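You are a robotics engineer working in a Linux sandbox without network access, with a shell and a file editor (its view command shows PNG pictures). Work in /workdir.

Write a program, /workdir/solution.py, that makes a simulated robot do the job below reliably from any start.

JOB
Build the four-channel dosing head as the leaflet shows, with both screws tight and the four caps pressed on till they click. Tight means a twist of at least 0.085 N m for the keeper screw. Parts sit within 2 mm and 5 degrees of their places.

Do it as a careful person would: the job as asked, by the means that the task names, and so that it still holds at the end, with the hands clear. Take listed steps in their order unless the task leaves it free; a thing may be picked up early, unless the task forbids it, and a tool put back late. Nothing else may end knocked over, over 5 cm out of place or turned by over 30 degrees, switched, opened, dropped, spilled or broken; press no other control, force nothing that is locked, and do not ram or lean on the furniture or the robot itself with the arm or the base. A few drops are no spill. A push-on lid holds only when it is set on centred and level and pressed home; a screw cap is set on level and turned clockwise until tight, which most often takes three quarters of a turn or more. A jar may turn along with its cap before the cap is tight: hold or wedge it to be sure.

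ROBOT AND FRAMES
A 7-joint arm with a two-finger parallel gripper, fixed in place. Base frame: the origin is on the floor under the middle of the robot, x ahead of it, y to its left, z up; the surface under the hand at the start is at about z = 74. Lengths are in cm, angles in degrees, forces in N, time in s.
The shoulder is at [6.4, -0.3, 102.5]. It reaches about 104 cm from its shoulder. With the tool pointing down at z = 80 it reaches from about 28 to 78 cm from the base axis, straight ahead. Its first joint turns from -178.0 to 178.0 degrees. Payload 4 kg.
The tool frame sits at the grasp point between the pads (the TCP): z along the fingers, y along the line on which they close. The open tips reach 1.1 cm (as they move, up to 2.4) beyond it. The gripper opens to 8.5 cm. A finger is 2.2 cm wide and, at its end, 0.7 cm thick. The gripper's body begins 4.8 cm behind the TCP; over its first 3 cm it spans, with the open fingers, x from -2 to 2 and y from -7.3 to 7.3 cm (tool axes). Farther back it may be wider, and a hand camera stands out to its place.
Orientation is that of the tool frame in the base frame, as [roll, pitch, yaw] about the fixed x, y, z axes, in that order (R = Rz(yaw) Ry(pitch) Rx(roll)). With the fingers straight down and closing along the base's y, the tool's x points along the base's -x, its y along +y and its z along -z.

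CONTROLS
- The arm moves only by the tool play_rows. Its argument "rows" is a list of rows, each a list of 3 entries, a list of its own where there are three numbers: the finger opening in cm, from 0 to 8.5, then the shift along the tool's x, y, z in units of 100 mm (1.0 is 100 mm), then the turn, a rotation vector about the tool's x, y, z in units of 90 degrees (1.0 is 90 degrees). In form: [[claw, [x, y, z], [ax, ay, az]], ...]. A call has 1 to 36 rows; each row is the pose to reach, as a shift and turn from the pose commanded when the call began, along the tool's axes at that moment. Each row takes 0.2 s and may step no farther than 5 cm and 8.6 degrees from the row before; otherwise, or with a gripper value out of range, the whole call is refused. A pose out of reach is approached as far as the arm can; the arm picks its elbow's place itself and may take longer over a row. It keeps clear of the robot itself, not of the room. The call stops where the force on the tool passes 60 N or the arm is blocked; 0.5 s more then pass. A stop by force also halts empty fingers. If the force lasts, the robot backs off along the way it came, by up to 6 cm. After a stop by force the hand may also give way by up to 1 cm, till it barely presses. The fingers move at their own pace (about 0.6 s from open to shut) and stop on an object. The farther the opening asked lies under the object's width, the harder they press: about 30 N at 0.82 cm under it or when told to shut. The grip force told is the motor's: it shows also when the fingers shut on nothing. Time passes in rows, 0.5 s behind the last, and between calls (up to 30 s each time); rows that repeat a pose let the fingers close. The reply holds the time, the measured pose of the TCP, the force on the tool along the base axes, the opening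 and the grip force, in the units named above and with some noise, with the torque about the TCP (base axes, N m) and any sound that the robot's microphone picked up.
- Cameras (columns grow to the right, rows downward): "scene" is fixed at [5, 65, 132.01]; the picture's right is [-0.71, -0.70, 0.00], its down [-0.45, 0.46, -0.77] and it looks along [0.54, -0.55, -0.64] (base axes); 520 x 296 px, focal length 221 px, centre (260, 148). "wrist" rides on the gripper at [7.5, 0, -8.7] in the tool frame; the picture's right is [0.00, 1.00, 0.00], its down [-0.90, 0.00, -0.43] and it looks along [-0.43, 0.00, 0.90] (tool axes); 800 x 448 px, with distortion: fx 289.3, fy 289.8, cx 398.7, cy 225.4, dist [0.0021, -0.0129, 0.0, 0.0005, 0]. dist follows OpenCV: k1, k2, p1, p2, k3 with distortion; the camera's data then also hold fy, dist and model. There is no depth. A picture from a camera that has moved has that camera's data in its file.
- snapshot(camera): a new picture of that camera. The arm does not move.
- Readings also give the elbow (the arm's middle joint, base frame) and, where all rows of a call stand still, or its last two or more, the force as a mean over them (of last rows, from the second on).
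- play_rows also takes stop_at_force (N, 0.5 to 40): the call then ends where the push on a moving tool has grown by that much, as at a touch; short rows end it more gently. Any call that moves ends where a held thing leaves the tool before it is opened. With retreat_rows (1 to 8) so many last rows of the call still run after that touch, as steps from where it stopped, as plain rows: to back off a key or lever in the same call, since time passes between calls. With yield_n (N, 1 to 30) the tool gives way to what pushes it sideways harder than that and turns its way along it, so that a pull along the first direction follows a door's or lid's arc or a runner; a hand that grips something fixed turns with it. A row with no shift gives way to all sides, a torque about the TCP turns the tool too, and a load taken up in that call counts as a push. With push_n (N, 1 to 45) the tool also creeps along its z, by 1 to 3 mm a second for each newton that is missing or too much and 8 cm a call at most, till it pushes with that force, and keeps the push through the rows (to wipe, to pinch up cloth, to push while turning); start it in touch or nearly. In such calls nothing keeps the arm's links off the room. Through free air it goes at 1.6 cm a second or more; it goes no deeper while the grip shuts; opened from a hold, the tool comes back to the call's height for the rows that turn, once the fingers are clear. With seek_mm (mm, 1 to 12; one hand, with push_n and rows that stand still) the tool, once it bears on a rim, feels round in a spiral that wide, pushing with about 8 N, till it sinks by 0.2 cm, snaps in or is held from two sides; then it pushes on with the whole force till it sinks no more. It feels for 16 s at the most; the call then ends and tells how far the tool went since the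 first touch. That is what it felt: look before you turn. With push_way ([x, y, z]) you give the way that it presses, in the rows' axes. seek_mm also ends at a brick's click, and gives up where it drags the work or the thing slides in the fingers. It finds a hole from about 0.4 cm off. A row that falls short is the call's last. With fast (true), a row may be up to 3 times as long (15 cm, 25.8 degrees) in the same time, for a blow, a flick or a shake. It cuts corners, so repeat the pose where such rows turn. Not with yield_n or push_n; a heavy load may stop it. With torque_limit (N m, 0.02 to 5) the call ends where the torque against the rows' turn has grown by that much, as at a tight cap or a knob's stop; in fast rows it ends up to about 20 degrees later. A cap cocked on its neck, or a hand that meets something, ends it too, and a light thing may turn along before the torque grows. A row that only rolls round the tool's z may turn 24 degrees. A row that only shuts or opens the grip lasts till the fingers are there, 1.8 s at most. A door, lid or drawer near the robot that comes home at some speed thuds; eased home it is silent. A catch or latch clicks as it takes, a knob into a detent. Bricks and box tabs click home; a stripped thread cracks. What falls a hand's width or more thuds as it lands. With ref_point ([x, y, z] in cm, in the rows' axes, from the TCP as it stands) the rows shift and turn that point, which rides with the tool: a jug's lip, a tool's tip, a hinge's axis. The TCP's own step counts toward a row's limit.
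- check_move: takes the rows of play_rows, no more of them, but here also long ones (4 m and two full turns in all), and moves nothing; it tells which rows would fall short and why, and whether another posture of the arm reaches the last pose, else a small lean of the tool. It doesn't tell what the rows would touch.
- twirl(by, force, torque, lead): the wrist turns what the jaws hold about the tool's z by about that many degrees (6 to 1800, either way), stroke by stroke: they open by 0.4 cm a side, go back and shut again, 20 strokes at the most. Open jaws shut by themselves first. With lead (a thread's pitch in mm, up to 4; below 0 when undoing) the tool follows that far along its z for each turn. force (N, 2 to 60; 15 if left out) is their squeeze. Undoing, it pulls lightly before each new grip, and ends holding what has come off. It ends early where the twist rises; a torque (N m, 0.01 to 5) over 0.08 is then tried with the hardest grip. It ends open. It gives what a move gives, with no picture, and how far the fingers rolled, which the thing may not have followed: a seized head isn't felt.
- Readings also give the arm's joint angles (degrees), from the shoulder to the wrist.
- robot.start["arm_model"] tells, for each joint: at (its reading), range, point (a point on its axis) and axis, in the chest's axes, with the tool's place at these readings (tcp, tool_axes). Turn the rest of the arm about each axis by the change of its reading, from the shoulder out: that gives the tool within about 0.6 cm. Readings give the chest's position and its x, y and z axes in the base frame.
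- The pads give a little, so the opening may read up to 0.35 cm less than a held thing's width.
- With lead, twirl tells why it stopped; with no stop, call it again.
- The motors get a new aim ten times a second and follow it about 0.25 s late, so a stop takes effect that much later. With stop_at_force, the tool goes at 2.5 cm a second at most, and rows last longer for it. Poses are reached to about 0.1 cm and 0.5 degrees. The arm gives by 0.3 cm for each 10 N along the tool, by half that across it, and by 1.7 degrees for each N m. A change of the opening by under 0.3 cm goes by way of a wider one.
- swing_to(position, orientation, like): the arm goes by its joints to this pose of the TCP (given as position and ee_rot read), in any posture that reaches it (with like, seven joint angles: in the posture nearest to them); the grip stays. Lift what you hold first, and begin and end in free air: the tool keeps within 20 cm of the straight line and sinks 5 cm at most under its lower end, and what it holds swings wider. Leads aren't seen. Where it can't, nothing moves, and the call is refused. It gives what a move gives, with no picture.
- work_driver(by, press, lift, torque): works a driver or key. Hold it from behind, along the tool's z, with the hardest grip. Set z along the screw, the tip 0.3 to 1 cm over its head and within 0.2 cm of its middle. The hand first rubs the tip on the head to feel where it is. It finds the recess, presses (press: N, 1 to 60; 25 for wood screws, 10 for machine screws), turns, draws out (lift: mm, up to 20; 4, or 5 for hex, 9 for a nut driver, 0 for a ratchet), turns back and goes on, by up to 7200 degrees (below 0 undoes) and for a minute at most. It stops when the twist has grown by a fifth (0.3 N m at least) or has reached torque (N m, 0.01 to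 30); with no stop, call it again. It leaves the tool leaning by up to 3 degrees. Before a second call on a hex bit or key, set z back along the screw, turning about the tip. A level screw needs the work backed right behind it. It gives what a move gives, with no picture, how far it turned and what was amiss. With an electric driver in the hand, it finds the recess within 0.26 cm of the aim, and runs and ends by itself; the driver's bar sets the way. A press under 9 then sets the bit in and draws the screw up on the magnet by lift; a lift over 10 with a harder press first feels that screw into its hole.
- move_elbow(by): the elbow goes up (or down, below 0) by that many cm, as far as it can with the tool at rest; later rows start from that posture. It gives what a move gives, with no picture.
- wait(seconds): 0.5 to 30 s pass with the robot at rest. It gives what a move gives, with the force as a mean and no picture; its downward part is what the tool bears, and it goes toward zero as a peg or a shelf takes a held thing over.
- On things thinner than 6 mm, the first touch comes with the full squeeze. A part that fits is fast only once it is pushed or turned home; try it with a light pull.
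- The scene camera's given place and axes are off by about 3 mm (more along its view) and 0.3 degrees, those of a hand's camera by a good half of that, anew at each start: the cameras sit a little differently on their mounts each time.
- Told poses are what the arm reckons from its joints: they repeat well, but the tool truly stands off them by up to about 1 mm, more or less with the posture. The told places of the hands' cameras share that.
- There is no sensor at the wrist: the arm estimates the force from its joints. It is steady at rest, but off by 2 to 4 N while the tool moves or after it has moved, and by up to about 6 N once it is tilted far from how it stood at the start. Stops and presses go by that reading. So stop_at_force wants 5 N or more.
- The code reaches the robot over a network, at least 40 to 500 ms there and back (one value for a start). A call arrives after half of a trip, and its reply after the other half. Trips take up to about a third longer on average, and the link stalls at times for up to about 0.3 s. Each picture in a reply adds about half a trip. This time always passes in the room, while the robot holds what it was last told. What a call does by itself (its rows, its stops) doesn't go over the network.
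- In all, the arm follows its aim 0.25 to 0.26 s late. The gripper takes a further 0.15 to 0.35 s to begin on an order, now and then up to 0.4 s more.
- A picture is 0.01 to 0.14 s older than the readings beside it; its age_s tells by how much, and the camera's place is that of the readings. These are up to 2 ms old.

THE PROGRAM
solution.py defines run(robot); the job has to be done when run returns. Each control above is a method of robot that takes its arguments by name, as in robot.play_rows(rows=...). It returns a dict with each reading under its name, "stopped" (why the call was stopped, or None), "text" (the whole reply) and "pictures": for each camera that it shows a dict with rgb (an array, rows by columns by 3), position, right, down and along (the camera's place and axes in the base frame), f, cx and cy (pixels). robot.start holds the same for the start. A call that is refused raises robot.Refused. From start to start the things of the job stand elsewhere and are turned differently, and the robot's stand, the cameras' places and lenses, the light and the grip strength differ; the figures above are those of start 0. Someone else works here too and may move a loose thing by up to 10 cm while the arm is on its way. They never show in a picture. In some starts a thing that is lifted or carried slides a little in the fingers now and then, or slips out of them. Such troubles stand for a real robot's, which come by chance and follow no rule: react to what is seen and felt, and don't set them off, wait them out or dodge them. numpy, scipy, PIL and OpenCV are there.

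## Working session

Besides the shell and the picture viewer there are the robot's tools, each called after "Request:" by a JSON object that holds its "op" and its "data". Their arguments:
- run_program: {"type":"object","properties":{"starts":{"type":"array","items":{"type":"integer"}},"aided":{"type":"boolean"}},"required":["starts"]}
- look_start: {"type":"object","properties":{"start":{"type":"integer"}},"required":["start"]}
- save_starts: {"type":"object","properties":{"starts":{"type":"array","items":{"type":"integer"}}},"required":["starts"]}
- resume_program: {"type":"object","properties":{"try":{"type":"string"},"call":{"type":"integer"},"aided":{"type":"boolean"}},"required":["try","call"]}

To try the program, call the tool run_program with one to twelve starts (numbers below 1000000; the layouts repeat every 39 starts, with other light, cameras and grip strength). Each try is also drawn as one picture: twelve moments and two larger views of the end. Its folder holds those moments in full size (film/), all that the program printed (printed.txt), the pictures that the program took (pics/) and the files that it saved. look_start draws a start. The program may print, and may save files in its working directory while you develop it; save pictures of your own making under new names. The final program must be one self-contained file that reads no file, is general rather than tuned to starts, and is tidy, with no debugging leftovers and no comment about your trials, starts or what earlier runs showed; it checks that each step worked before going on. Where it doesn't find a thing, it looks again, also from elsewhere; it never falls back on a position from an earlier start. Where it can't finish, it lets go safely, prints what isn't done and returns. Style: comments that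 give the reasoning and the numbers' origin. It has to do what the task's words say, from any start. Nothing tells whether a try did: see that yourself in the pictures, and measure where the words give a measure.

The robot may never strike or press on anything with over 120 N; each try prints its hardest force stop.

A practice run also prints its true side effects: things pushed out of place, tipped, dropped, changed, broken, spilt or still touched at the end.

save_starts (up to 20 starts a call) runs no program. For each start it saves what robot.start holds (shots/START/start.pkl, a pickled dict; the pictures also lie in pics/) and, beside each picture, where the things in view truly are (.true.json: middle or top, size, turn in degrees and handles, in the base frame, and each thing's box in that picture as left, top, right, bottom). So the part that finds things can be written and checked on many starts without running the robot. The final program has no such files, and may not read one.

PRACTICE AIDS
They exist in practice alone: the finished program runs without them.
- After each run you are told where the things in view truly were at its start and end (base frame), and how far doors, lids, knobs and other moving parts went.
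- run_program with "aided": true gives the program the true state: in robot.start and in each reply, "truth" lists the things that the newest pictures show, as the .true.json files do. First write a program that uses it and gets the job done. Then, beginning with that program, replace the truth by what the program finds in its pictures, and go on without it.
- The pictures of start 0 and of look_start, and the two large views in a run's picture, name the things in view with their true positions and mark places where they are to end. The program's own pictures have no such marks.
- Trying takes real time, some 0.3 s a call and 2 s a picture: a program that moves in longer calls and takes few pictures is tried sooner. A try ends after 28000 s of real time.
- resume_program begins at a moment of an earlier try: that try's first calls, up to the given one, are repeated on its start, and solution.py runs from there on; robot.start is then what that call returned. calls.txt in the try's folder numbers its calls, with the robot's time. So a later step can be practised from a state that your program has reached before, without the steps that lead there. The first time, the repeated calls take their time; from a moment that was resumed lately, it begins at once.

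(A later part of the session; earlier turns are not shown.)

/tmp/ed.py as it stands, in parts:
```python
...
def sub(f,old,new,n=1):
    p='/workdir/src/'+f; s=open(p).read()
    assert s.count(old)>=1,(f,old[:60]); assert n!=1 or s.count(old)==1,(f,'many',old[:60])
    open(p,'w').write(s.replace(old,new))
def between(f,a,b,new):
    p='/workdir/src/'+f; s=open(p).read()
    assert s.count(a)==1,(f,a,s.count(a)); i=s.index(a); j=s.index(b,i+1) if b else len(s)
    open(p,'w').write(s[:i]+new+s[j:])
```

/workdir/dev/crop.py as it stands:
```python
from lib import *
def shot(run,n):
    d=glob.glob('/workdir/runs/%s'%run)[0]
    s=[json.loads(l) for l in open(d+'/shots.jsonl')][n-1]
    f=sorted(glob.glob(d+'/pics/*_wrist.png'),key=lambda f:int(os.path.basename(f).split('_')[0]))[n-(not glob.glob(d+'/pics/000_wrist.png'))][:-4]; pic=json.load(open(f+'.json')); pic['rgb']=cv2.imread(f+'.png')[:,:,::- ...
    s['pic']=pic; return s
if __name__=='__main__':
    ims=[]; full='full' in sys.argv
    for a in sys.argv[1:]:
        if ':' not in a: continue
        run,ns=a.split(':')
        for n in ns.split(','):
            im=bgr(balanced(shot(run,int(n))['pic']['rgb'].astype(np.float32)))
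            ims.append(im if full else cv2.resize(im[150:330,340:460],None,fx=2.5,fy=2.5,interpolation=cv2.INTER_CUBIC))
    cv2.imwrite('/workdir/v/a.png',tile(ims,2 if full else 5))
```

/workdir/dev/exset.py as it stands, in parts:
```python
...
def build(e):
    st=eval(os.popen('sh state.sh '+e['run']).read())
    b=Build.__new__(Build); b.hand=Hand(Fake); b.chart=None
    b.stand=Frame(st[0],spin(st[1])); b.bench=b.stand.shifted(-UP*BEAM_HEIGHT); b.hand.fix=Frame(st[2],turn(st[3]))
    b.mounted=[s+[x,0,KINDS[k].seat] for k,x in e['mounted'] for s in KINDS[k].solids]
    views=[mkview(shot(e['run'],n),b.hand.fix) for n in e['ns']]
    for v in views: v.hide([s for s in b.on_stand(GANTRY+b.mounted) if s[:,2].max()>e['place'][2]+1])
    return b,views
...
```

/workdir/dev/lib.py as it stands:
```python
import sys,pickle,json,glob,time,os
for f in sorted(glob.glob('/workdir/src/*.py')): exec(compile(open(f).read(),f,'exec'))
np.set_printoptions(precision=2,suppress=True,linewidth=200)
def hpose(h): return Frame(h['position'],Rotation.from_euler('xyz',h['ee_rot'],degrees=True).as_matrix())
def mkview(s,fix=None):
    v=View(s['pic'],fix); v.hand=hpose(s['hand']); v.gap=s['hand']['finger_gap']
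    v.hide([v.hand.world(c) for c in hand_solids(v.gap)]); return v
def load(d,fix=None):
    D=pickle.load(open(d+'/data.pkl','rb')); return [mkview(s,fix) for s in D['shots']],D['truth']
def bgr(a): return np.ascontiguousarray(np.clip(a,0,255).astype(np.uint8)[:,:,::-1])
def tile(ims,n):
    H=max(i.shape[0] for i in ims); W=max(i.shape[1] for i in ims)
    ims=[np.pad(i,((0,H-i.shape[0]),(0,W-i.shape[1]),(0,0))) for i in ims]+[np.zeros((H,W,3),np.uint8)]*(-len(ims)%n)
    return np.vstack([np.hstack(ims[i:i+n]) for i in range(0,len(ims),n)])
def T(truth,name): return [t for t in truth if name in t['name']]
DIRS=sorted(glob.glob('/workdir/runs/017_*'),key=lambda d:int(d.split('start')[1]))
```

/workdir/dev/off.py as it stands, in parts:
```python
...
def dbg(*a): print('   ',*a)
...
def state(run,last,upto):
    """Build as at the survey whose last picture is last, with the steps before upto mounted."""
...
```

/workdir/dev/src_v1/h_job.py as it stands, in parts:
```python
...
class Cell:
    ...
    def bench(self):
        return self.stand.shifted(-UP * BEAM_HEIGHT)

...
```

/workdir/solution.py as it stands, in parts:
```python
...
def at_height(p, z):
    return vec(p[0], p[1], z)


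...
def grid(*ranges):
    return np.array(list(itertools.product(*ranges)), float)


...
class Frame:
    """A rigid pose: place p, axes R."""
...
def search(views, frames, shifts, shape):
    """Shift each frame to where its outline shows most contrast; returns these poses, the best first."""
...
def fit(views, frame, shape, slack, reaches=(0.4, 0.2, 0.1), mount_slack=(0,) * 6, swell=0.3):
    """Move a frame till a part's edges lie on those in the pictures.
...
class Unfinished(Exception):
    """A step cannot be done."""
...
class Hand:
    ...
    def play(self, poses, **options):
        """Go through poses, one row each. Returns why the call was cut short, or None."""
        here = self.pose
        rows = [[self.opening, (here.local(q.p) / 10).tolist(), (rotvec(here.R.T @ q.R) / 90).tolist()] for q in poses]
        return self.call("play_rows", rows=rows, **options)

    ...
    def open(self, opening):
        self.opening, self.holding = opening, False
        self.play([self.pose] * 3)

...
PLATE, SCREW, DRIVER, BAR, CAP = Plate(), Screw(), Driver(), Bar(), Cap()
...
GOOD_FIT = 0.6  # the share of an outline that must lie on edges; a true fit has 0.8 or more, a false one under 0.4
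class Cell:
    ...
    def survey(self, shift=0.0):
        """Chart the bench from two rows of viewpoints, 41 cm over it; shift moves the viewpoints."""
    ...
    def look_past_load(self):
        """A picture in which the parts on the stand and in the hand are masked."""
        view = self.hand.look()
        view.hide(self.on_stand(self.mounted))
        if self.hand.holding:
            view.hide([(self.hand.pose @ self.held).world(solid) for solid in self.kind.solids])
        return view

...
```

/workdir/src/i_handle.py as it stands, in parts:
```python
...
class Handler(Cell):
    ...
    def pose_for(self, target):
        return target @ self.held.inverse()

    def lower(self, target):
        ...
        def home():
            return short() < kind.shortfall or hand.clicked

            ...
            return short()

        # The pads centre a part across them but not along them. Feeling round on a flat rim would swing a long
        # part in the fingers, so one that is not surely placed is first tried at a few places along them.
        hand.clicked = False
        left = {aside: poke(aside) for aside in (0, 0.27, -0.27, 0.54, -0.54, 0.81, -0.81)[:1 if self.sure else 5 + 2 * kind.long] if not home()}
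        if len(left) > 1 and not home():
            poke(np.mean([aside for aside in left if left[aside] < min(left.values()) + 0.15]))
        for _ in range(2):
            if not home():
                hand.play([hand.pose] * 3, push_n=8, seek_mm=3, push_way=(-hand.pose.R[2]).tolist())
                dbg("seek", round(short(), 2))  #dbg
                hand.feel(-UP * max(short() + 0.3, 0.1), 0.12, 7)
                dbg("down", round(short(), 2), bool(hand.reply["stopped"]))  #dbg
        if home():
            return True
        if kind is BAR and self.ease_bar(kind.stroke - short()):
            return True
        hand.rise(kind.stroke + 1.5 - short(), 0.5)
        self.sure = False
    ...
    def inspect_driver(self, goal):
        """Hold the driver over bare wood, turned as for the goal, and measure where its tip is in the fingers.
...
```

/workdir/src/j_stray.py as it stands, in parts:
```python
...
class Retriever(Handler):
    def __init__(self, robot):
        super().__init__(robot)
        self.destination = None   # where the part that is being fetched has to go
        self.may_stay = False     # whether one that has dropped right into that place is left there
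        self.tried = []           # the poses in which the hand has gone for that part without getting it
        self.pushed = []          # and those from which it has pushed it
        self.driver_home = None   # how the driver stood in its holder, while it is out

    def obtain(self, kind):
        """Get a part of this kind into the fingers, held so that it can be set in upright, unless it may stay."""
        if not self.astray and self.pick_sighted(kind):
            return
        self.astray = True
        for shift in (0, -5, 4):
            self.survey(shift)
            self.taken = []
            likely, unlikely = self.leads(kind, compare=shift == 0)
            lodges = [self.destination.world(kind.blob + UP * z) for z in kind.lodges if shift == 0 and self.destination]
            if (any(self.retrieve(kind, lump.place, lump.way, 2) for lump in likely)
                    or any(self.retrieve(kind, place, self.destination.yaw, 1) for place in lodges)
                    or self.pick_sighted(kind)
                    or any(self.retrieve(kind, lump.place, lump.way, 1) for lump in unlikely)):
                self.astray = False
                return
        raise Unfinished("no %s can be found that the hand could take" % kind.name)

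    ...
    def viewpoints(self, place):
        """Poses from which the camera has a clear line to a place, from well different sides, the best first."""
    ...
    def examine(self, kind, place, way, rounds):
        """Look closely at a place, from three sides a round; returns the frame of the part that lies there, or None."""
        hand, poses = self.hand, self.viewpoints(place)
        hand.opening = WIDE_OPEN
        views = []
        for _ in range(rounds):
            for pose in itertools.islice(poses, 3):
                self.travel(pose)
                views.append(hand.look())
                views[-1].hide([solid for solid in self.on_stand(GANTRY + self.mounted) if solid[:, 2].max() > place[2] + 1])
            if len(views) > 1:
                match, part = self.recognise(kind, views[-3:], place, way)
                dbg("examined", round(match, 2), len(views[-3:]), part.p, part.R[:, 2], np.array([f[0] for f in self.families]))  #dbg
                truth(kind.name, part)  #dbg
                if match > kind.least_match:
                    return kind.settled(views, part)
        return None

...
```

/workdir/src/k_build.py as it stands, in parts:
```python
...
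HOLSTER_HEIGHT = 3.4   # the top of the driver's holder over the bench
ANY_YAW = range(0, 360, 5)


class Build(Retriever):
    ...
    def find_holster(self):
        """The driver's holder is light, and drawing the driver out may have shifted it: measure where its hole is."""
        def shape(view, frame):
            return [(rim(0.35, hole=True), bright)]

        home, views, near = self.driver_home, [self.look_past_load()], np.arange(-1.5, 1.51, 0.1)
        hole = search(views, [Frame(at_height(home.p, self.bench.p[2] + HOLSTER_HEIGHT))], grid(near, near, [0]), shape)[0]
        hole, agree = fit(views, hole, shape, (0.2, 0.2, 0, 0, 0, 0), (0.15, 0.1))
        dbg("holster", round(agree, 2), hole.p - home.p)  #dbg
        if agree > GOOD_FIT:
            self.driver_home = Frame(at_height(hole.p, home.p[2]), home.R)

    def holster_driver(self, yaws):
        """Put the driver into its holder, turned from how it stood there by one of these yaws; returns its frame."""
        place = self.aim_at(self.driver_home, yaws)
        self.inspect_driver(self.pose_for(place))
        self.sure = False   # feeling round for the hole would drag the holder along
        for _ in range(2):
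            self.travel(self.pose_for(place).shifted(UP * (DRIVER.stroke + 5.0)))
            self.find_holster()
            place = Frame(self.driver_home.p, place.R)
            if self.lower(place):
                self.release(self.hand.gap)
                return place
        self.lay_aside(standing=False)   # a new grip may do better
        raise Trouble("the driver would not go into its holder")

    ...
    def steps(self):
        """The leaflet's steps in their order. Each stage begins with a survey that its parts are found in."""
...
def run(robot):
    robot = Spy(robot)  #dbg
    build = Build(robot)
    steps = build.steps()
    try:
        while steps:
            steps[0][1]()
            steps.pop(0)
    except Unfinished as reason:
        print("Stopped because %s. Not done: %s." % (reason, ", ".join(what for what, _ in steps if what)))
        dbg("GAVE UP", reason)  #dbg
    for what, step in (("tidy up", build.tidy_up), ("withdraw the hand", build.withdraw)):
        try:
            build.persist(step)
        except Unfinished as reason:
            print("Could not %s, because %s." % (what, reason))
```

```bash
cd /workdir; grep -n -m1 '== driver' runs/037_start134/log.txt; awk '/== driver/{f=1} f' runs/037_start134/log.txt | grep -v '^.\{18\} *> ' | head -90 | cut -c1-170
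```

```text
79: 621 c218 p58  == driver
 621 c218 p58  == driver
 621 c218 p58  grip (0, 0, 0.0) 0.015417100339912962
 628 c220 p59  above 1.0 [59.39 31.71 85.19] [ 0.   0.  49.7] 
 640 c225 p60  gripped 1.8 [ 0.01 -0.   -0.44] [1.7, -0.5, 2.3]
 645 c228 p61  inspected 0.82 [-0.03 -0.1  -0.11] [ 0.1 -0.7 -0.4]
 645 c228 p61  inspected 1.0 [-0.03 -0.1  -0.11] [ 0.1 -0.8 -0.4]
 650 c231 p62  head 0.97 [6.94 0.01 2.  ] tip [ 0.05  0.08 10.44]
 723 c235 p62  drive 6.9 None 371.0 371.0 [-0.26 -0.11  0.15] [-0.09 -0.86  0.  ] [  54.   31.   29.   85.  -15.   68. -174.]
 778 c237 p62  drive 6.9 None 128.0 499.0 [-0.25 -0.04 -0.58] [ 0.47 -0.2   0.  ] [  21.   32.  -24.   84.   13.   66. -148.]
 789 c240 p62  TROUBLE the part slipped out of the fingers [52.19 23.59 91.51] [-1.3, 46.0, -54.1, 81.7, 38.3, 71.5, -11.7]
 827 c258 p70  leads [([56.3, 25.0, 77.5], 1.0), ([58.4, 26.5, 88.5], 0.53)] 0
 827 c258 p70       ALL set()
 861 c266 p73  examined 0.92 3 [55.13 25.56 77.65] [-0.87  0.4   0.3 ] [0.   0.   0.92 0.23 0.28 0.18]
 861 c266 p73  snatch 1.78 (145.4935840359272, array([14.16, 20.6 ,  0.  ])) 2.27 [-0.  -0.  -2.8] [ 1.04 -0.72  2.72] [ 15.  63.   0.  56. -19.  79. 137.]
 886 c270 p73  snatched 1.84 [1.4, 0.3, 2.3]
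 890 c272 p73  free place [19.   -1.    2.97] [ 17.  42.   0. 100.  -9.  34.  56.]
 901 c274 p73  set down [ 0.06 -0.01  0.13] stopped in row 26: the force on the tool changed by as much as was asked; the commanded pose now lies on the row's line, as fa
 927 c283 p76  examined 0.5 3 [54.29 20.26 77.5 ] [0.27 0.92 0.3 ] [0.   0.   0.5  0.21 0.28 0.  ]
 927 c283 p76  snatch 1.34 (-106.13752609490183, array([-26.54,   7.68,   0.  ])) 1.84 [-0. -0. -2.] [0.39 1.34 2.66] [  33.   59.    0.   66.   18.   78. -146.]
 951 c287 p76  snatched 1.8 [1.8, -1.8, 1.5]
 954 c289 p76  REGRIP
 954 c289 p76  yaw 195 0.03
 959 c291 p77  inspected 0.75 [0.77 0.07 0.53] [-0.3 -2.   0.4]
 959 c291 p77  inspected 0.85 [0.77 0.07 0.53] [-0.3 -2.5  0.4]
 963 c293 p78  holster 1.0 [-0.01 -0.04 -7.79]
 974 c297 p78  down 3.19 True 0
 983 c301 p78  down 3.19 True 0.27
 991 c304 p78  down 3.2 True -0.27
 998 c307 p78  down 3.18 True 0.54
1009 c312 p78  down 3.19 True -0.54
1021 c317 p78  down 3.19 True 0.81
1033 c322 p78  down 3.18 True -0.81
1042 c326 p78  down 3.21 True 0.0
1059 c327 p78  seek 2.95
1061 c328 p78  down 2.9 True
1071 c329 p78  seek -0.7
1072 c330 p78  down -0.71 False
1076 c332 p78  grip (180, 0, 0.0) 0.05312098319799462
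1084 c334 p79  above 0.28 [59.46 31.45 85.25] [  -0.1    0.6 -119.6] 
1117 c351 p87  leads [([58.0, 28.7, 81.1], 0.91), ([60.0, 32.0, 79.0], 0.51), ([59.0, 28.7, 88.9], 0.5), ([58.5, 28.5, 86.3], 0.45)] 0
1117 c351 p87       ALL set()
1147 c358 p90  examined 0.34 3 [58.95 31.05 81.44] [0.32 0.67 0.67] [0.   0.   0.24 0.   0.34 0.17]
1178 c364 p93  examined 0.21 3 [59.78 29.77 74.95] [ 0.83 -0.56  0.02] [0.   0.   0.21 0.15 0.14 0.08]
1212 c371 p96  examined 0.49 3 [59.24 31.87 77.67] [0.4  0.86 0.31] [0.   0.   0.49 0.42 0.07 0.07]
1212 c371 p96  snatch 3.27 (105.14293937081682, array([-11.58,  -3.13,   0.  ])) 3.44 [-0.  -0.  -1.1] [0. 0. 3.] [36. 58.  0. 61. 12. 66. 63.]
1242 c376 p96  touched [0.05 0.   0.96]
1242 c376 p96  TROUBLE the fingers do not get down beside the hex driver [58.75 31.28 80.06] [35.1, 57.7, -2.1, 60.2, 13.9, 67.1, 63.0]
1278 c394 p104 leads [([58.4, 29.0, 80.5], 0.87), ([60.0, 32.1, 78.9], 0.59), ([59.2, 28.8, 88.7], 0.51), ([57.5, 31.1, 82.1], 0.46)] 0
1278 c394 p104      ALL set()
1308 c401 p107 examined 0.41 3 [59.14 31.14 81.3 ] [0.32 0.68 0.66] [0.   0.   0.23 0.18 0.41 0.12]
1328 c405 p109 examined 0.22 3 [59.04 30.09 74.95] [ 0.83 -0.55  0.02] [0.   0.   0.22 0.13 0.13 0.18]
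1360 c412 p112 examined 0.44 3 [59.23 30.   74.95] [ 0.82 -0.57  0.02] [0.   0.   0.41 0.44 0.1  0.1 ]
1391 c418 p115 examined 0.16 3 [60.78 30.19 77.68] [ 0.87 -0.39  0.3 ] [0.   0.   0.16 0.13 0.   0.09]
1422 c425 p118 examined 0.39 3 [58.98 29.81 74.96] [ 0.81 -0.59 -0.01] [ 0.14  0.02  0.39  0.32 -0.03  0.03]
1471 c442 p126 leads [] 0
1471 c442 p126      ALL set()
1512 c459 p134 leads [] 0
1512 c459 p134      ALL set()
1512 c459 p134 GAVE UP no hex driver can be found that the hand could take
1552 c476 p142 leads [([58.4, 29.0, 80.3], 0.89), ([60.1, 32.1, 78.9], 0.61), ([59.2, 28.8, 88.5], 0.51), ([57.5, 30.8, 82.3], 0.46)] 0
1552 c476 p142      ALL set()
1582 c483 p145 examined 0.42 3 [59.16 31.15 81.32] [0.32 0.68 0.66] [0.   0.   0.22 0.15 0.2  0.42]
1605 c487 p147 examined 0.22 3 [60.76 30.14 77.9 ] [ 0.86 -0.4   0.3 ] [0.   0.   0.15 0.22 0.15 0.12]
1640 c494 p150 examined 0.45 3 [60.04 32.94 77.73] [0.41 0.86 0.31] [0.   0.   0.45 0.43 0.21 0.1 ]
1640 c494 p150 snatch 7.91 (-85.76864392610219, array([-39.89,  -2.95,   0.  ])) 5.18 [-0.  -0.  -4.5] [0. 0. 3.] [  44.   77.    0.   31.   30.   99. -133.]
1670 c498 p150 snatched 1.73 [3.7, -2.6, 4.2]
1673 c500 p150 free place [22.   -4.    2.97] [ -8.  62.   0.  93. -65.  66. 153.]
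1690 c503 p150 set down [ 0.11 -0.01 -0.48] None
1716 c512 p153 examined 0.51 3 [54.88 15.25 77.98] [-0.09 -0.95  0.29] [0.   0.   0.51 0.21 0.31 0.  ]
1716 c512 p153 snatch 0.0 (-95.67278781695707, array([0., 0., 0.])) 1.76 [-0.  -0.  -1.1] [-0. -0.  3.] [  18.   44.    0.   91.    0.   45. -114.]
1744 c516 p153 snatched 1.8 [3.1, -1.1, 1.2]
1747 c518 p153 free place [22.   -4.    2.97] [  9.  44.   0.  99. -29.  36. -82.]
1753 c520 p153 set down [-0.04  0.01  1.04] stopped in row 14: the force on the tool changed by as much as was asked; the commanded pose now lies on the row's line, as fa
1780 c529 p156 examined 0.57 3 [54.53 18.08 77.76] [-0.09 -0.95  0.3 ] [ 0.    0.    0.57  0.05 -0.07  0.  ]
1780 c529 p156 snatch 0.0 (84.56304848482625, array([39.45, -3.75,  0.  ])) 1.8 [-0. -0. -2.] [-0.18 -1.9   2.31] [ -1.  48.   0. 103. -62.  46. 138.]
1813 c534 p156 snatched 1.8 [2.1, 0.7, -0.2]
1816 c536 p156 REGRIP
1816 c536 p156 yaw 55 0.04
1821 c538 p157 inspected 0.94 [-0.16 -0.08 -0.46] [ 0.1  1.1 -0.8]
1821 c538 p157 inspected 1.0 [-0.16 -0.08 -0.46] [ 0.1  1.2 -0.8]
1824 c540 p158 holster 0.33 [ 0.79  0.8  -7.79]
1831 c542 p158 down 2.86 True 0
1845 c546 p158 down -0.3 False 0.27
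1849 c548 p158 grip (0, 0, 0.0) 0.5088380988929824
1853 c550 p159 above 0.04 [59.76 31.58 85.26] [ 0.6 -0.1 99.5] 
1887 c567 p167 leads [([56.7, 25.8, 75.6], 1.0), ([58.9, 27.3, 88.3], 0.54), ([58.4, 25.4, 80.6], 0.49), ([58.2, 16.5, 90.3], 0.48)] 0
1887 c567 p167      ALL set()
1921 c574 p170 examined 0.83 3 [57.92 26.05 74.96] [ 0.99  0.14 -0.01] [0.   0.   0.83 0.5  0.75 0.18]
1921 c574 p170 snatch 3.69 (27.943916509854596, array([  5.62, -10.6 ,   0.  ])) 6.11 [-0.  -0.  -1.1] [-0.55 -0.29  2.93] [27. 47.  0. 94. -1. 27.  2.]
1949 c578 p170 snatched 6.41 [1.1, -0.9, 6.1]
```

View /workdir/runs/037_start134/film.png

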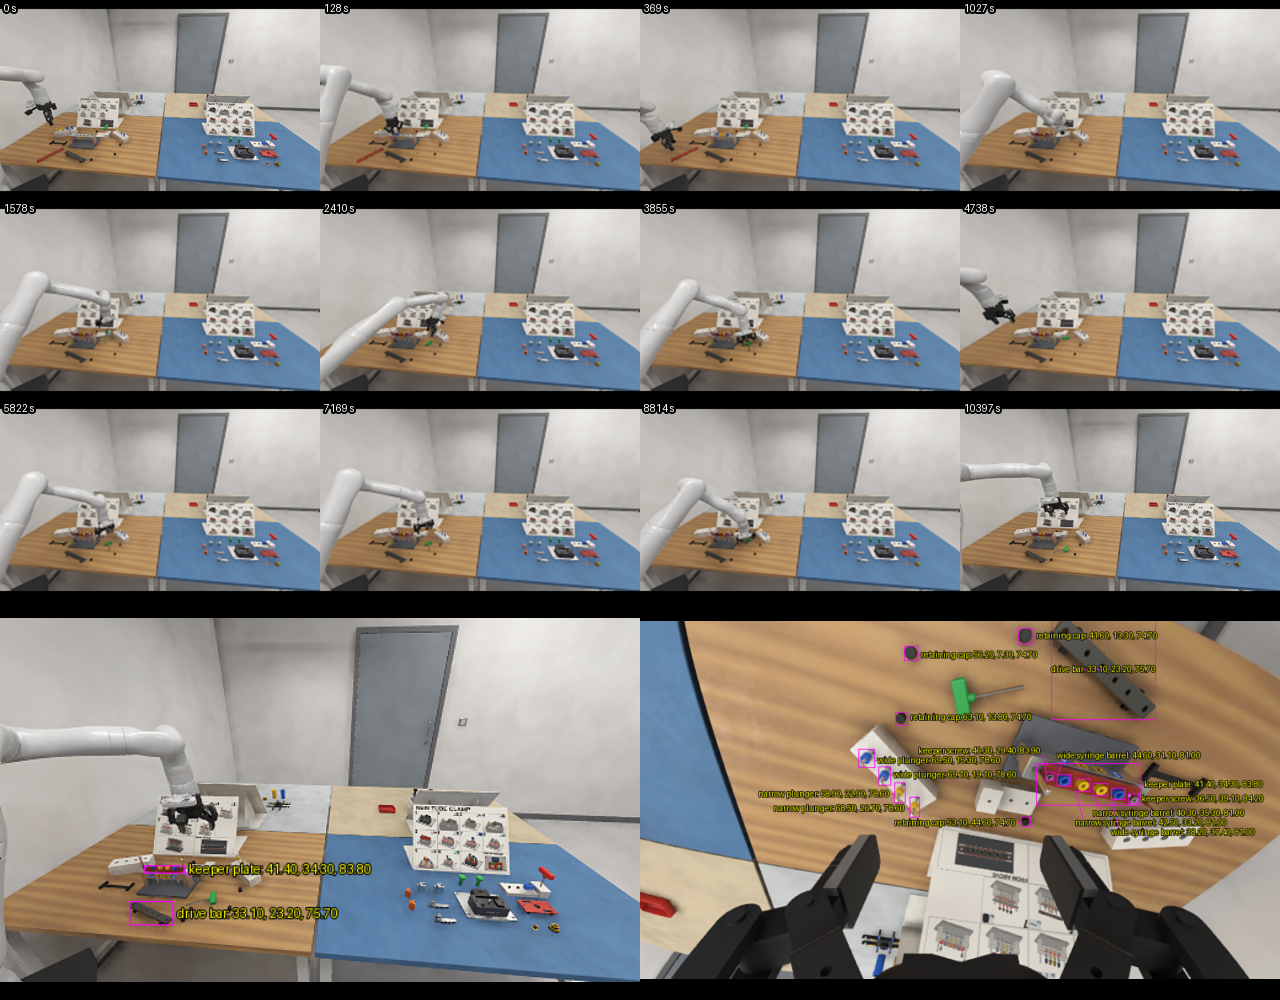

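```bash
cd /workdir/dev; python crop.py 037_start134:77,78,79,158 full; grep -c 'examined' ../runs/037_start134/log.txt; awk '$1>1949 && $1<2700' ../runs/037_start134/log.txt | grep -v '^.\{18\} *> ' | cut -c1-130 | head -40
```

```text
119
1952 c580 p170 free place [22.   -1.    0.91] [ 12.  46.   0.  99. -22.  29.  75.]
1962 c582 p170 set down [0.04 0.03 0.35] stopped in row 22: the force on the tool changed by as much as was asked; the commanded p
1989 c591 p173 examined 0.89 3 [56.8  17.5  75.01] [ 0.67  0.74 -0.03] [0.   0.   0.89 0.27 0.84 0.  ]
1989 c591 p173 snatch 0.0 (47.65982248980323, array([0., 0., 0.])) 5.99 [-0.  -0.  -1.1] [-0. -0.  3.] [18. 49.  0. 89.  0. 43. 29
2022 c596 p173 snatched 5.99 [0.5, -2.0, 8.7]
2025 c598 p173 free place [22.  -4.   0.9] [16. 46.  0. 97. -3. 36. 54.]
2033 c600 p173 set down [0.04 0.04 0.46] stopped in row 20: the force on the tool changed by as much as was asked; the commanded p
2060 c609 p176 examined 0.91 3 [54.36 15.67 74.99] [ 0.38  0.92 -0.04] [0.   0.   0.91 0.38 0.84 0.  ]
2060 c609 p176 snatch 0.8 (-112.36757538081969, array([-47.24,  19.44,   0.  ])) 6.0 [-0. -0. -2.] [0. 0. 3.] [  33.   78.    0.  
2089 c613 p176 touched [ 0.07  0.03 -0.01]
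2090 c614 p176 snatched 5.99 [1.9, -1.6, -0.1]
2094 c616 p176 REGRIP
2094 c616 p176 yaw 95 0.04
2099 c618 p177 inspected 0.84 [-0.09 -0.14  0.08] [-2.3  0.7 -0.9]
2099 c618 p177 inspected 0.91 [-0.09 -0.14  0.08] [-2.5  0.8 -0.9]
2103 c620 p178 holster 0.42 [ 1.07  1.07 -7.79]
2111 c622 p178 down 2.87 True 0
2119 c625 p178 down 2.87 True 0.27
2129 c629 p178 down 2.85 True -0.27
2142 c634 p178 down 2.84 True 0.54
2151 c637 p178 down 2.85 True -0.54
2159 c640 p178 down 2.88 True 0.81
2168 c643 p178 down 2.85 True -0.81
2176 c646 p178 down 2.86 True 0.0
2184 c647 p178 seek -0.55
2185 c648 p178 down -0.55 False
2189 c650 p178 grip (180, 0, 0.0) 0.18849566387927166
2194 c652 p179 above 0.19 [58.58 32.13 85.25] [  0.6  -0.4 141.9] 
2228 c669 p187 leads [([58.0, 26.5, 75.7], 1.0), ([59.3, 17.1, 90.2], 0.48)] 0
2228 c669 p187      ALL set()
2264 c677 p190 examined 0.94 3 [57.33 25.64 74.95] [-0.64 -0.77  0.  ] [0.   0.   0.94 0.5  0.87 0.  ]
2264 c677 p190 snatch 0.48 (40.00016045392997, array([ 7.71, -9.19,  0.  ])) 6.11 [-0.  -0.  -1.1] [-0.48 -0.4   2.93] [25. 48.  0
2291 c681 p190 snatched 6.28 [-0.1, -1.0, 5.7]
2295 c683 p190 free place [19.   2.   0.9] [  28.   55.    0.   76.   11.   57. -135.]
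2307 c685 p190 set down [ 0.06 -0.04  0.33] stopped in row 23: the force on the tool changed by as much as was asked; the commande
2337 c694 p193 examined 0.89 3 [56.4  22.08 75.  ] [ 0.01  1.   -0.03] [0.   0.   0.89 0.51 0.77 0.  ]
2337 c694 p193 snatch 0.0 (89.2569722405054, array([0., 0., 0.])) 5.99 [-0.  -0.  -1.1] [-0. -0.  3.] [23. 50.  0. 85.  0. 45. 67.
2368 c699 p193 snatched 5.99 [0.9, -0.9, 5.9]
2373 c701 p193 free place [19.   2.   0.9] [21. 51.  0. 84. -3. 45. 90.]
2382 c703 p193 set down [-0.07  0.    0.47] stopped in row 23: the force on the tool changed by as much as was asked; the commande
```

View /workdir/v/a.png

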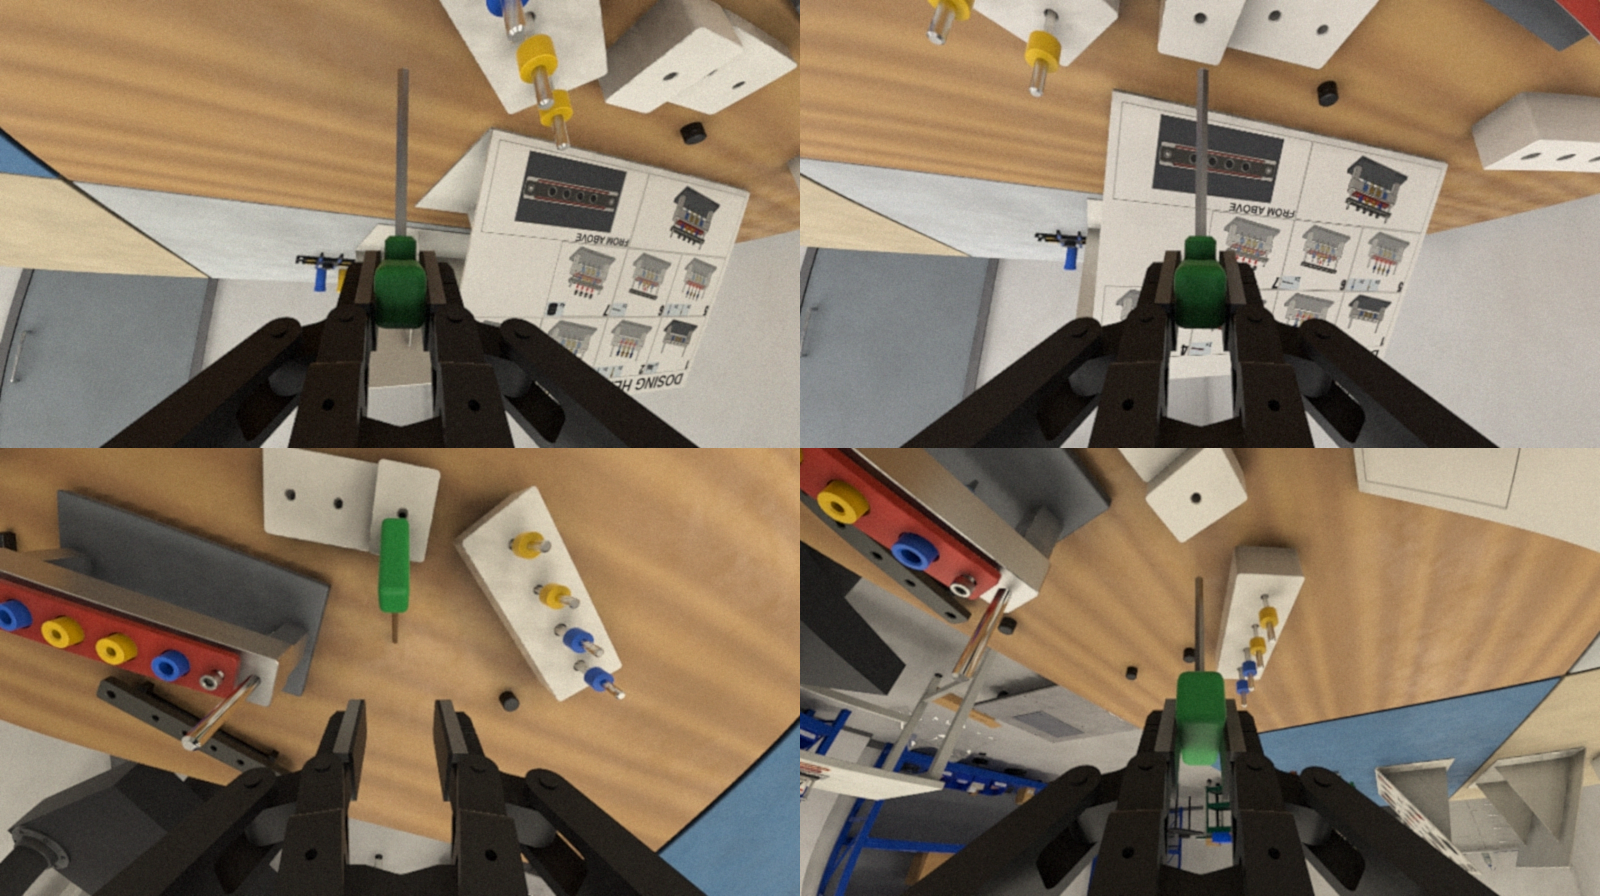

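```bash
cd /workdir; for f in runs/02[78]_*/log.txt runs/03[27]_*/log.txt; do case $f in *134*) continue;; esac; grep -v '^.\{18\} *> ' $f | awk -v r=$(basename $(dirname $f)) '/ holster /{h=1; s=r" "$5; k=0; next} h&&/ (down|seek) /{s=s" "substr($4,1,1)$5; k++; next} h{ if(k>1) print s; h=0}'; done; echo; for f in runs/03[27]_*/log.txt; do awk '/ == /{ if(t&&$1-t>m) m=$1-t; t=$1} END{printf "%d ", m}' $f; done; grep -h 'in hand' runs/037*/log.txt | cut -c18-70 | paste - - ; for f in runs/037*/log.txt; do grep -A1 -h -E ' stand ' $f | grep -B0 ' down ' | awk '$5>1.5' | wc -l; done | tr '\n' ' '
```

```text
028_start101 1.0 d2.93 d-0.08
028_start115 1.0 d3.38 d3.39
028_start115 0.71 d2.96 d3.51 d3.51 d0.52
028_start115 0.96 d2.71 d-0.28
028_start115 1.0 d2.75 d-0.25
028_start116 1.0 d2.77 d-0.2
028_start117 1.0 d2.73 d-0.26
028_start118 1.0 d2.77 d-0.23
032_start121 1.0 d3.02 d0.04
032_start126 1.0 d2.87 d-0.11
032_start129 1.0 d2.96 d-0.03

83 827 1273 1020 62 61 684 1626 667 838 945 661 823 755 965 182 1136 963 1059 1119  hand 0.91 [-0.13  0.1   0.04] [ 0.    0.02 -0.15]	 hand 0.71 [ 0.08 -0.13  0.14] [-0.   -0.74 -0.08]
 hand 0.95 [-0.15  0.08 -0.06] [ 0.   -0.   -0.29]	 hand 0.66 [0.04 0.09 0.07] [-0.   -0.95  0.16]
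 hand 0.8 [-0.01 -0.04 -0.12] [0.   1.53 0.03]	 hand 0.74 [ 0.03 -0.06  0.08] [-0.    0.73 -0.07]
 hand 0.92 [0.02 0.06 0.1 ] [-0.   -0.01  0.03]	 hand 0.94 [-0.1  -0.07  0.1 ] [-0.    0.11 -0.23]
 hand 0.71 [-0.01  0.05  0.07] [ 0.   -0.96 -0.24]	 hand 0.94 [0.13 0.04 0.21] [-0.    0.02 -0.66]
 hand 0.65 [-0.05  0.03  0.1 ] [ 0.    0.6  -0.07]	 hand 0.85 [ 0.14  0.08 -0.13] [-0.    1.1  -0.05]
 hand 0.48 [0.04 0.05 0.22] [0.   1.29 0.22]	 hand 0.9 [ 0.22 -0.07  0.08] [0.   0.06 0.15]
 hand 0.57 [ 0.18 -0.1   0.13] [ 0.   -0.9  -0.25]	
2 0 1 2 0 1 0 5 
```

```bash
cd /workdir; for f in runs/037*/log.txt; do grep -A4 ' in hand ' $f | grep -E ' (in hand|down|seek) ' | awk '{printf "%s ", ($4=="in"? "|":$4" "$5)}'; echo; done; cat > /tmp/e6.py <<'EOF'
exec(open('/tmp/ed.py').read())
sub('i_handle.py','''        for _ in range(2):
            if not home():
                hand.play([hand.pose] * 3, push_n=8''','''        for _ in range(0 if kind is DRIVER else 2):   # its tip would run off its holder, or drag that along
            if not home():
                hand.play([hand.pose] * 3, push_n=8''')
sub('k_build.py','''        self.inspect_driver(self.pose_for(place))
        self.sure = False   # feeling round for the hole would drag the holder along
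        for _ in range(2):
''','''        for _ in range(2):
            self.inspect_driver(self.pose_for(place))
            self.sure = False   # so it is tried at several places
''')
between('k_build.py','''        home, views, near = self.driver_home''','''    def holster_driver''','''        home, views = self.driver_home, [self.look_past_load()]
        for reach in (1.5, 3.0):   # the screws' holes begin at 4 cm from it
            near = np.arange(-reach, reach + 0.01, 0.1)
            hole = search(views, [Frame(at_height(home.p, self.bench.p[2] + HOLSTER_HEIGHT))], grid(near, near, [0]), shape)[0]
            hole, agree = fit(views, hole, shape, (0.2, 0.2, 0, 0, 0, 0), (0.15, 0.1))
            dbg("holster", round(agree, 2), hole.p - home.p)  #dbg
            if agree > GOOD_FIT:
                self.driver_home = Frame(at_height(hole.p, home.p[2]), home.R)
                return

''')
sub('j_stray.py','''        self.driver_home = None   # how the driver stood in its holder, while it is out
''','''        self.driver_home = None   # how the driver stood in its holder, while it is out
        self.deadline = np.inf    # the time after which the present step looks for no more lost parts

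    def keep_time(self, kind):
        if self.hand.reply["time"] > self.deadline:
            raise Unfinished("the %s could not be brought back in time" % kind.name)
''')
sub('j_stray.py','''        for shift in (0, -5, 4):
            self.survey(shift)
''','''        for shift in (0, -5, 4):
            self.keep_time(kind)
            self.survey(shift)
''')
sub('j_stray.py','''        hand, poses = self.hand, self.viewpoints(place)
''','''        self.keep_time(kind)
        hand, poses = self.hand, self.viewpoints(place)
''')
sub('k_build.py','''ANY_YAW = range(0, 360, 5)
''','''ANY_YAW = range(0, 360, 5)
PATIENCE = 2400     # s for a step; the longest, tightening, takes up to 1100, and getting a lost part back about 300
''')
sub('k_build.py','''        while steps:
            steps[0][1]()
''','''        while steps:
            build.deadline = build.hand.reply["time"] + PATIENCE
            steps[0][1]()
''')
sub('k_build.py','''    for what, step in (("tidy up"''','''    build.deadline = build.hand.reply["time"] + PATIENCE / 4
    for what, step in (("tidy up"''')
EOF
python /tmp/e6.py; cat > dev/t45.py <<'EOF'
from off import *
b=state('037_start134',70,'tightening')
for n,h in ((78,[59.39,31.71,85.19]),(158,[59.39,31.67,85.19]),(178,[59.39,31.67,85.19])):
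    b.driver_home=Frame(h); v=b.view(n); b.look_past_load=lambda: v
    b.find_holster()
EOF
cd dev; python t45.py; cd ..; python dev/mk.py final; python -m pyflakes solution.py 2>&1 | head; grep -n 'dbg\|truth\|families\|Spy\|start [0-9]\|open(' solution.py
```

```text
| down 0.09 | down -0.02 
| down 0.16 | down 0.05 
| down 0.33 | down 0.02 
| down 0.02 
| down -0.0 | down 0.11 
| down -0.05 | down 0.03 
| down 0.27 | down 0.0 
| down 0.0 | down 2.12 seek -0.03 
    holster 1.0 [ 0.02 -0.06 -7.73]
    holster 0.25 [ 0.8   0.93 -7.73]
    holster 1.0 [-0.99  2.31 -7.73]
    holster 0.5 [-0.47 -0.88 -7.73]
    holster 1.0 [-1.02  2.15 -7.73]
2331 lines
python3.13: No module named pyflakes
704:    def open(self, opening):
710:        self.open(0.0)
1302:        hand.open(0)
1467:        self.hand.open(min(width + MARGIN, WIDE_OPEN))
1786:            hand.open(grip.opening)
2086:                self.hand.open(self.hand.gap + 0.9)   # there is little room between the channels
```

```bash
cd /workdir; python - <<'EOF'
import ast,re,collections
s=open('solution.py').read(); t=ast.parse(s)
names=collections.Counter(re.findall(r'[A-Za-z_]\w*',s))
for n in ast.walk(t):
    if isinstance(n,(ast.FunctionDef,ast.ClassDef)) and names[n.name]<2: print('unused',n.name)
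    if isinstance(n,ast.FunctionDef):
        st={x.id for x in ast.walk(n) if isinstance(x,ast.Name) and isinstance(x.ctx,ast.Store)}; ld={x.id for x in ast.walk(n) if isinstance(x,ast.Name) and isinstance(x.ctx,ast.Load)}
        if st-ld-{'_'}: print('local',n.name,st-ld-{'_'})
for n in t.body:
    if isinstance(n,ast.Assign):
        for x in ast.walk(n.targets[0]):
            if isinstance(x,ast.Name) and names[x.id]<2: print('unused',x.id)
import builtins
defined={x.id for x in ast.walk(t) if isinstance(x,ast.Name) and isinstance(x.ctx,ast.Store)}|{x.arg for x in ast.walk(t) if isinstance(x,ast.arg)}|{x.name for x in ast.walk(t) if isinstance(x,(ast.FunctionDef,ast.ClassDef,ast.ExceptHandler))}|set(dir(builtins))|{'np','cv2','ndimage','Rotation','collections','functools','itertools'}
print('undefined',{x.id for x in ast.walk(t) if isinstance(x,ast.Name)}-defined)
print(max(map(len,s.splitlines())), sum(len(l)>135 for l in s.splitlines()))
EOF
grep -nE '#.*(half of the time|mostly|seldom|match|repeat|seems|show|true|so far|earlier)' solution.py | cut -c1-190
```

```text
unused __matmul__
unused __add__
undefined set()
152 7
124:WOOD = vec(170, 132, 90)   # pictures are balanced so that the bench shows this colour
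792:                # Steep views count most: in them one thing seldom hides another.
810:        stand = (np.abs(self.x) < 11) & (np.abs(self.y) < 6)   # it is known better than the chart can show it
939:    least_match = 0.45                 # true poses match by 0.52 or more, chance edges by under 0.4
1072:    least_match = 0.65   # the ends of the black rests match by up to 0.5, a cap by 0.85 or more
1143:    least_match = 0.5   # the stand's dark base matches by up to 0.46
1196:GOOD_FIT = 0.6  # the share of an outline that must lie on edges; a true fit has 0.8 or more, a false one under 0.4
1207:        self.stock = None              # an earlier chart, to tell what has moved
1429:        if not self.astray:   # what it has hidden so far is not new
1637:        # A lump that is really there mostly gets a vote of 0.75 or more; rays that cross by chance get under 0.7.
1684:        # Any pose at all fits a little better than the true one with fewer freedoms; the handicap makes up for that.
1816:                glancing = kind.long * (way @ part.R[:, 2]) ** 2   # a rod that is pushed end-on mostly swerves
1976:            # A lying cap shows nothing of which end is open; that is seen once it stands.
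1978:            # Grips that cost over 6 hold only half of the time, so a push comes first; what has failed counts against itself.
2110:        return agree > GOOD_FIT and norm(head.p - seat.p) < 0.35   # upright heads show within 0.2 cm of it
2117:            # Heights repeat to 0.15 cm; a part that is caught, or a cap that has not clicked, stands 0.5 cm proud.
2217:            # recess it seems up to 0.65 cm off, once the driver has swung in the fingers.
```

```bash
cd /workdir; cat > /tmp/e7.py <<'EOF'
exec(open('/tmp/ed.py').read())
sub('j_stray.py','# Grips that cost over 6 hold only half of the time, so a push comes first; what has failed counts against itself.','# A grip that costs over 6 is cramped or far askew, so a push comes first; what has failed counts against itself.')
sub('j_stray.py','# A lump that is really there mostly gets a vote of 0.75 or more; rays that cross by chance get under 0.7.','# A lump that is really there shows in three views of four; rays that cross by chance do so in fewer.')
sub('k_build.py','''PATIENCE = 2400     # s for a step; the longest, tightening, takes up to 1100, and getting a lost part back about 300
''','''PATIENCE = 2400     # s for a step: enough for a dozen one-minute calls of the driver and five searches for a lost part
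''')
EOF
python /tmp/e7.py; python dev/mk.py final; cp solution.py dev/final_1.py; md5sum solution.py; tail -24 solution.py
```

```text
2331 lines
7cd1b91bd85ea2a017dc7786e338042c  solution.py
        """Leave the hand empty and well above the bench."""
        hand = self.hand
        if hand.holding:
            self.lay_aside(standing=not self.kind.long)
        if self.stand:
            self.travel(hand.within_reach(Frame(at_height(hand.pose.p, self.bench.p[2] + 32), hand.pose.R)))


def run(robot):
    build = Build(robot)
    steps = build.steps()
    try:
        while steps:
            build.deadline = build.hand.reply["time"] + PATIENCE
            steps[0][1]()
            steps.pop(0)
    except Unfinished as reason:
        print("Stopped because %s. Not done: %s." % (reason, ", ".join(what for what, _ in steps if what)))
    build.deadline = build.hand.reply["time"] + PATIENCE / 4
    for what, step in (("tidy up", build.tidy_up), ("withdraw the hand", build.withdraw)):
        try:
            build.persist(step)
        except Unfinished as reason:
            print("Could not %s, because %s." % (what, reason))
```

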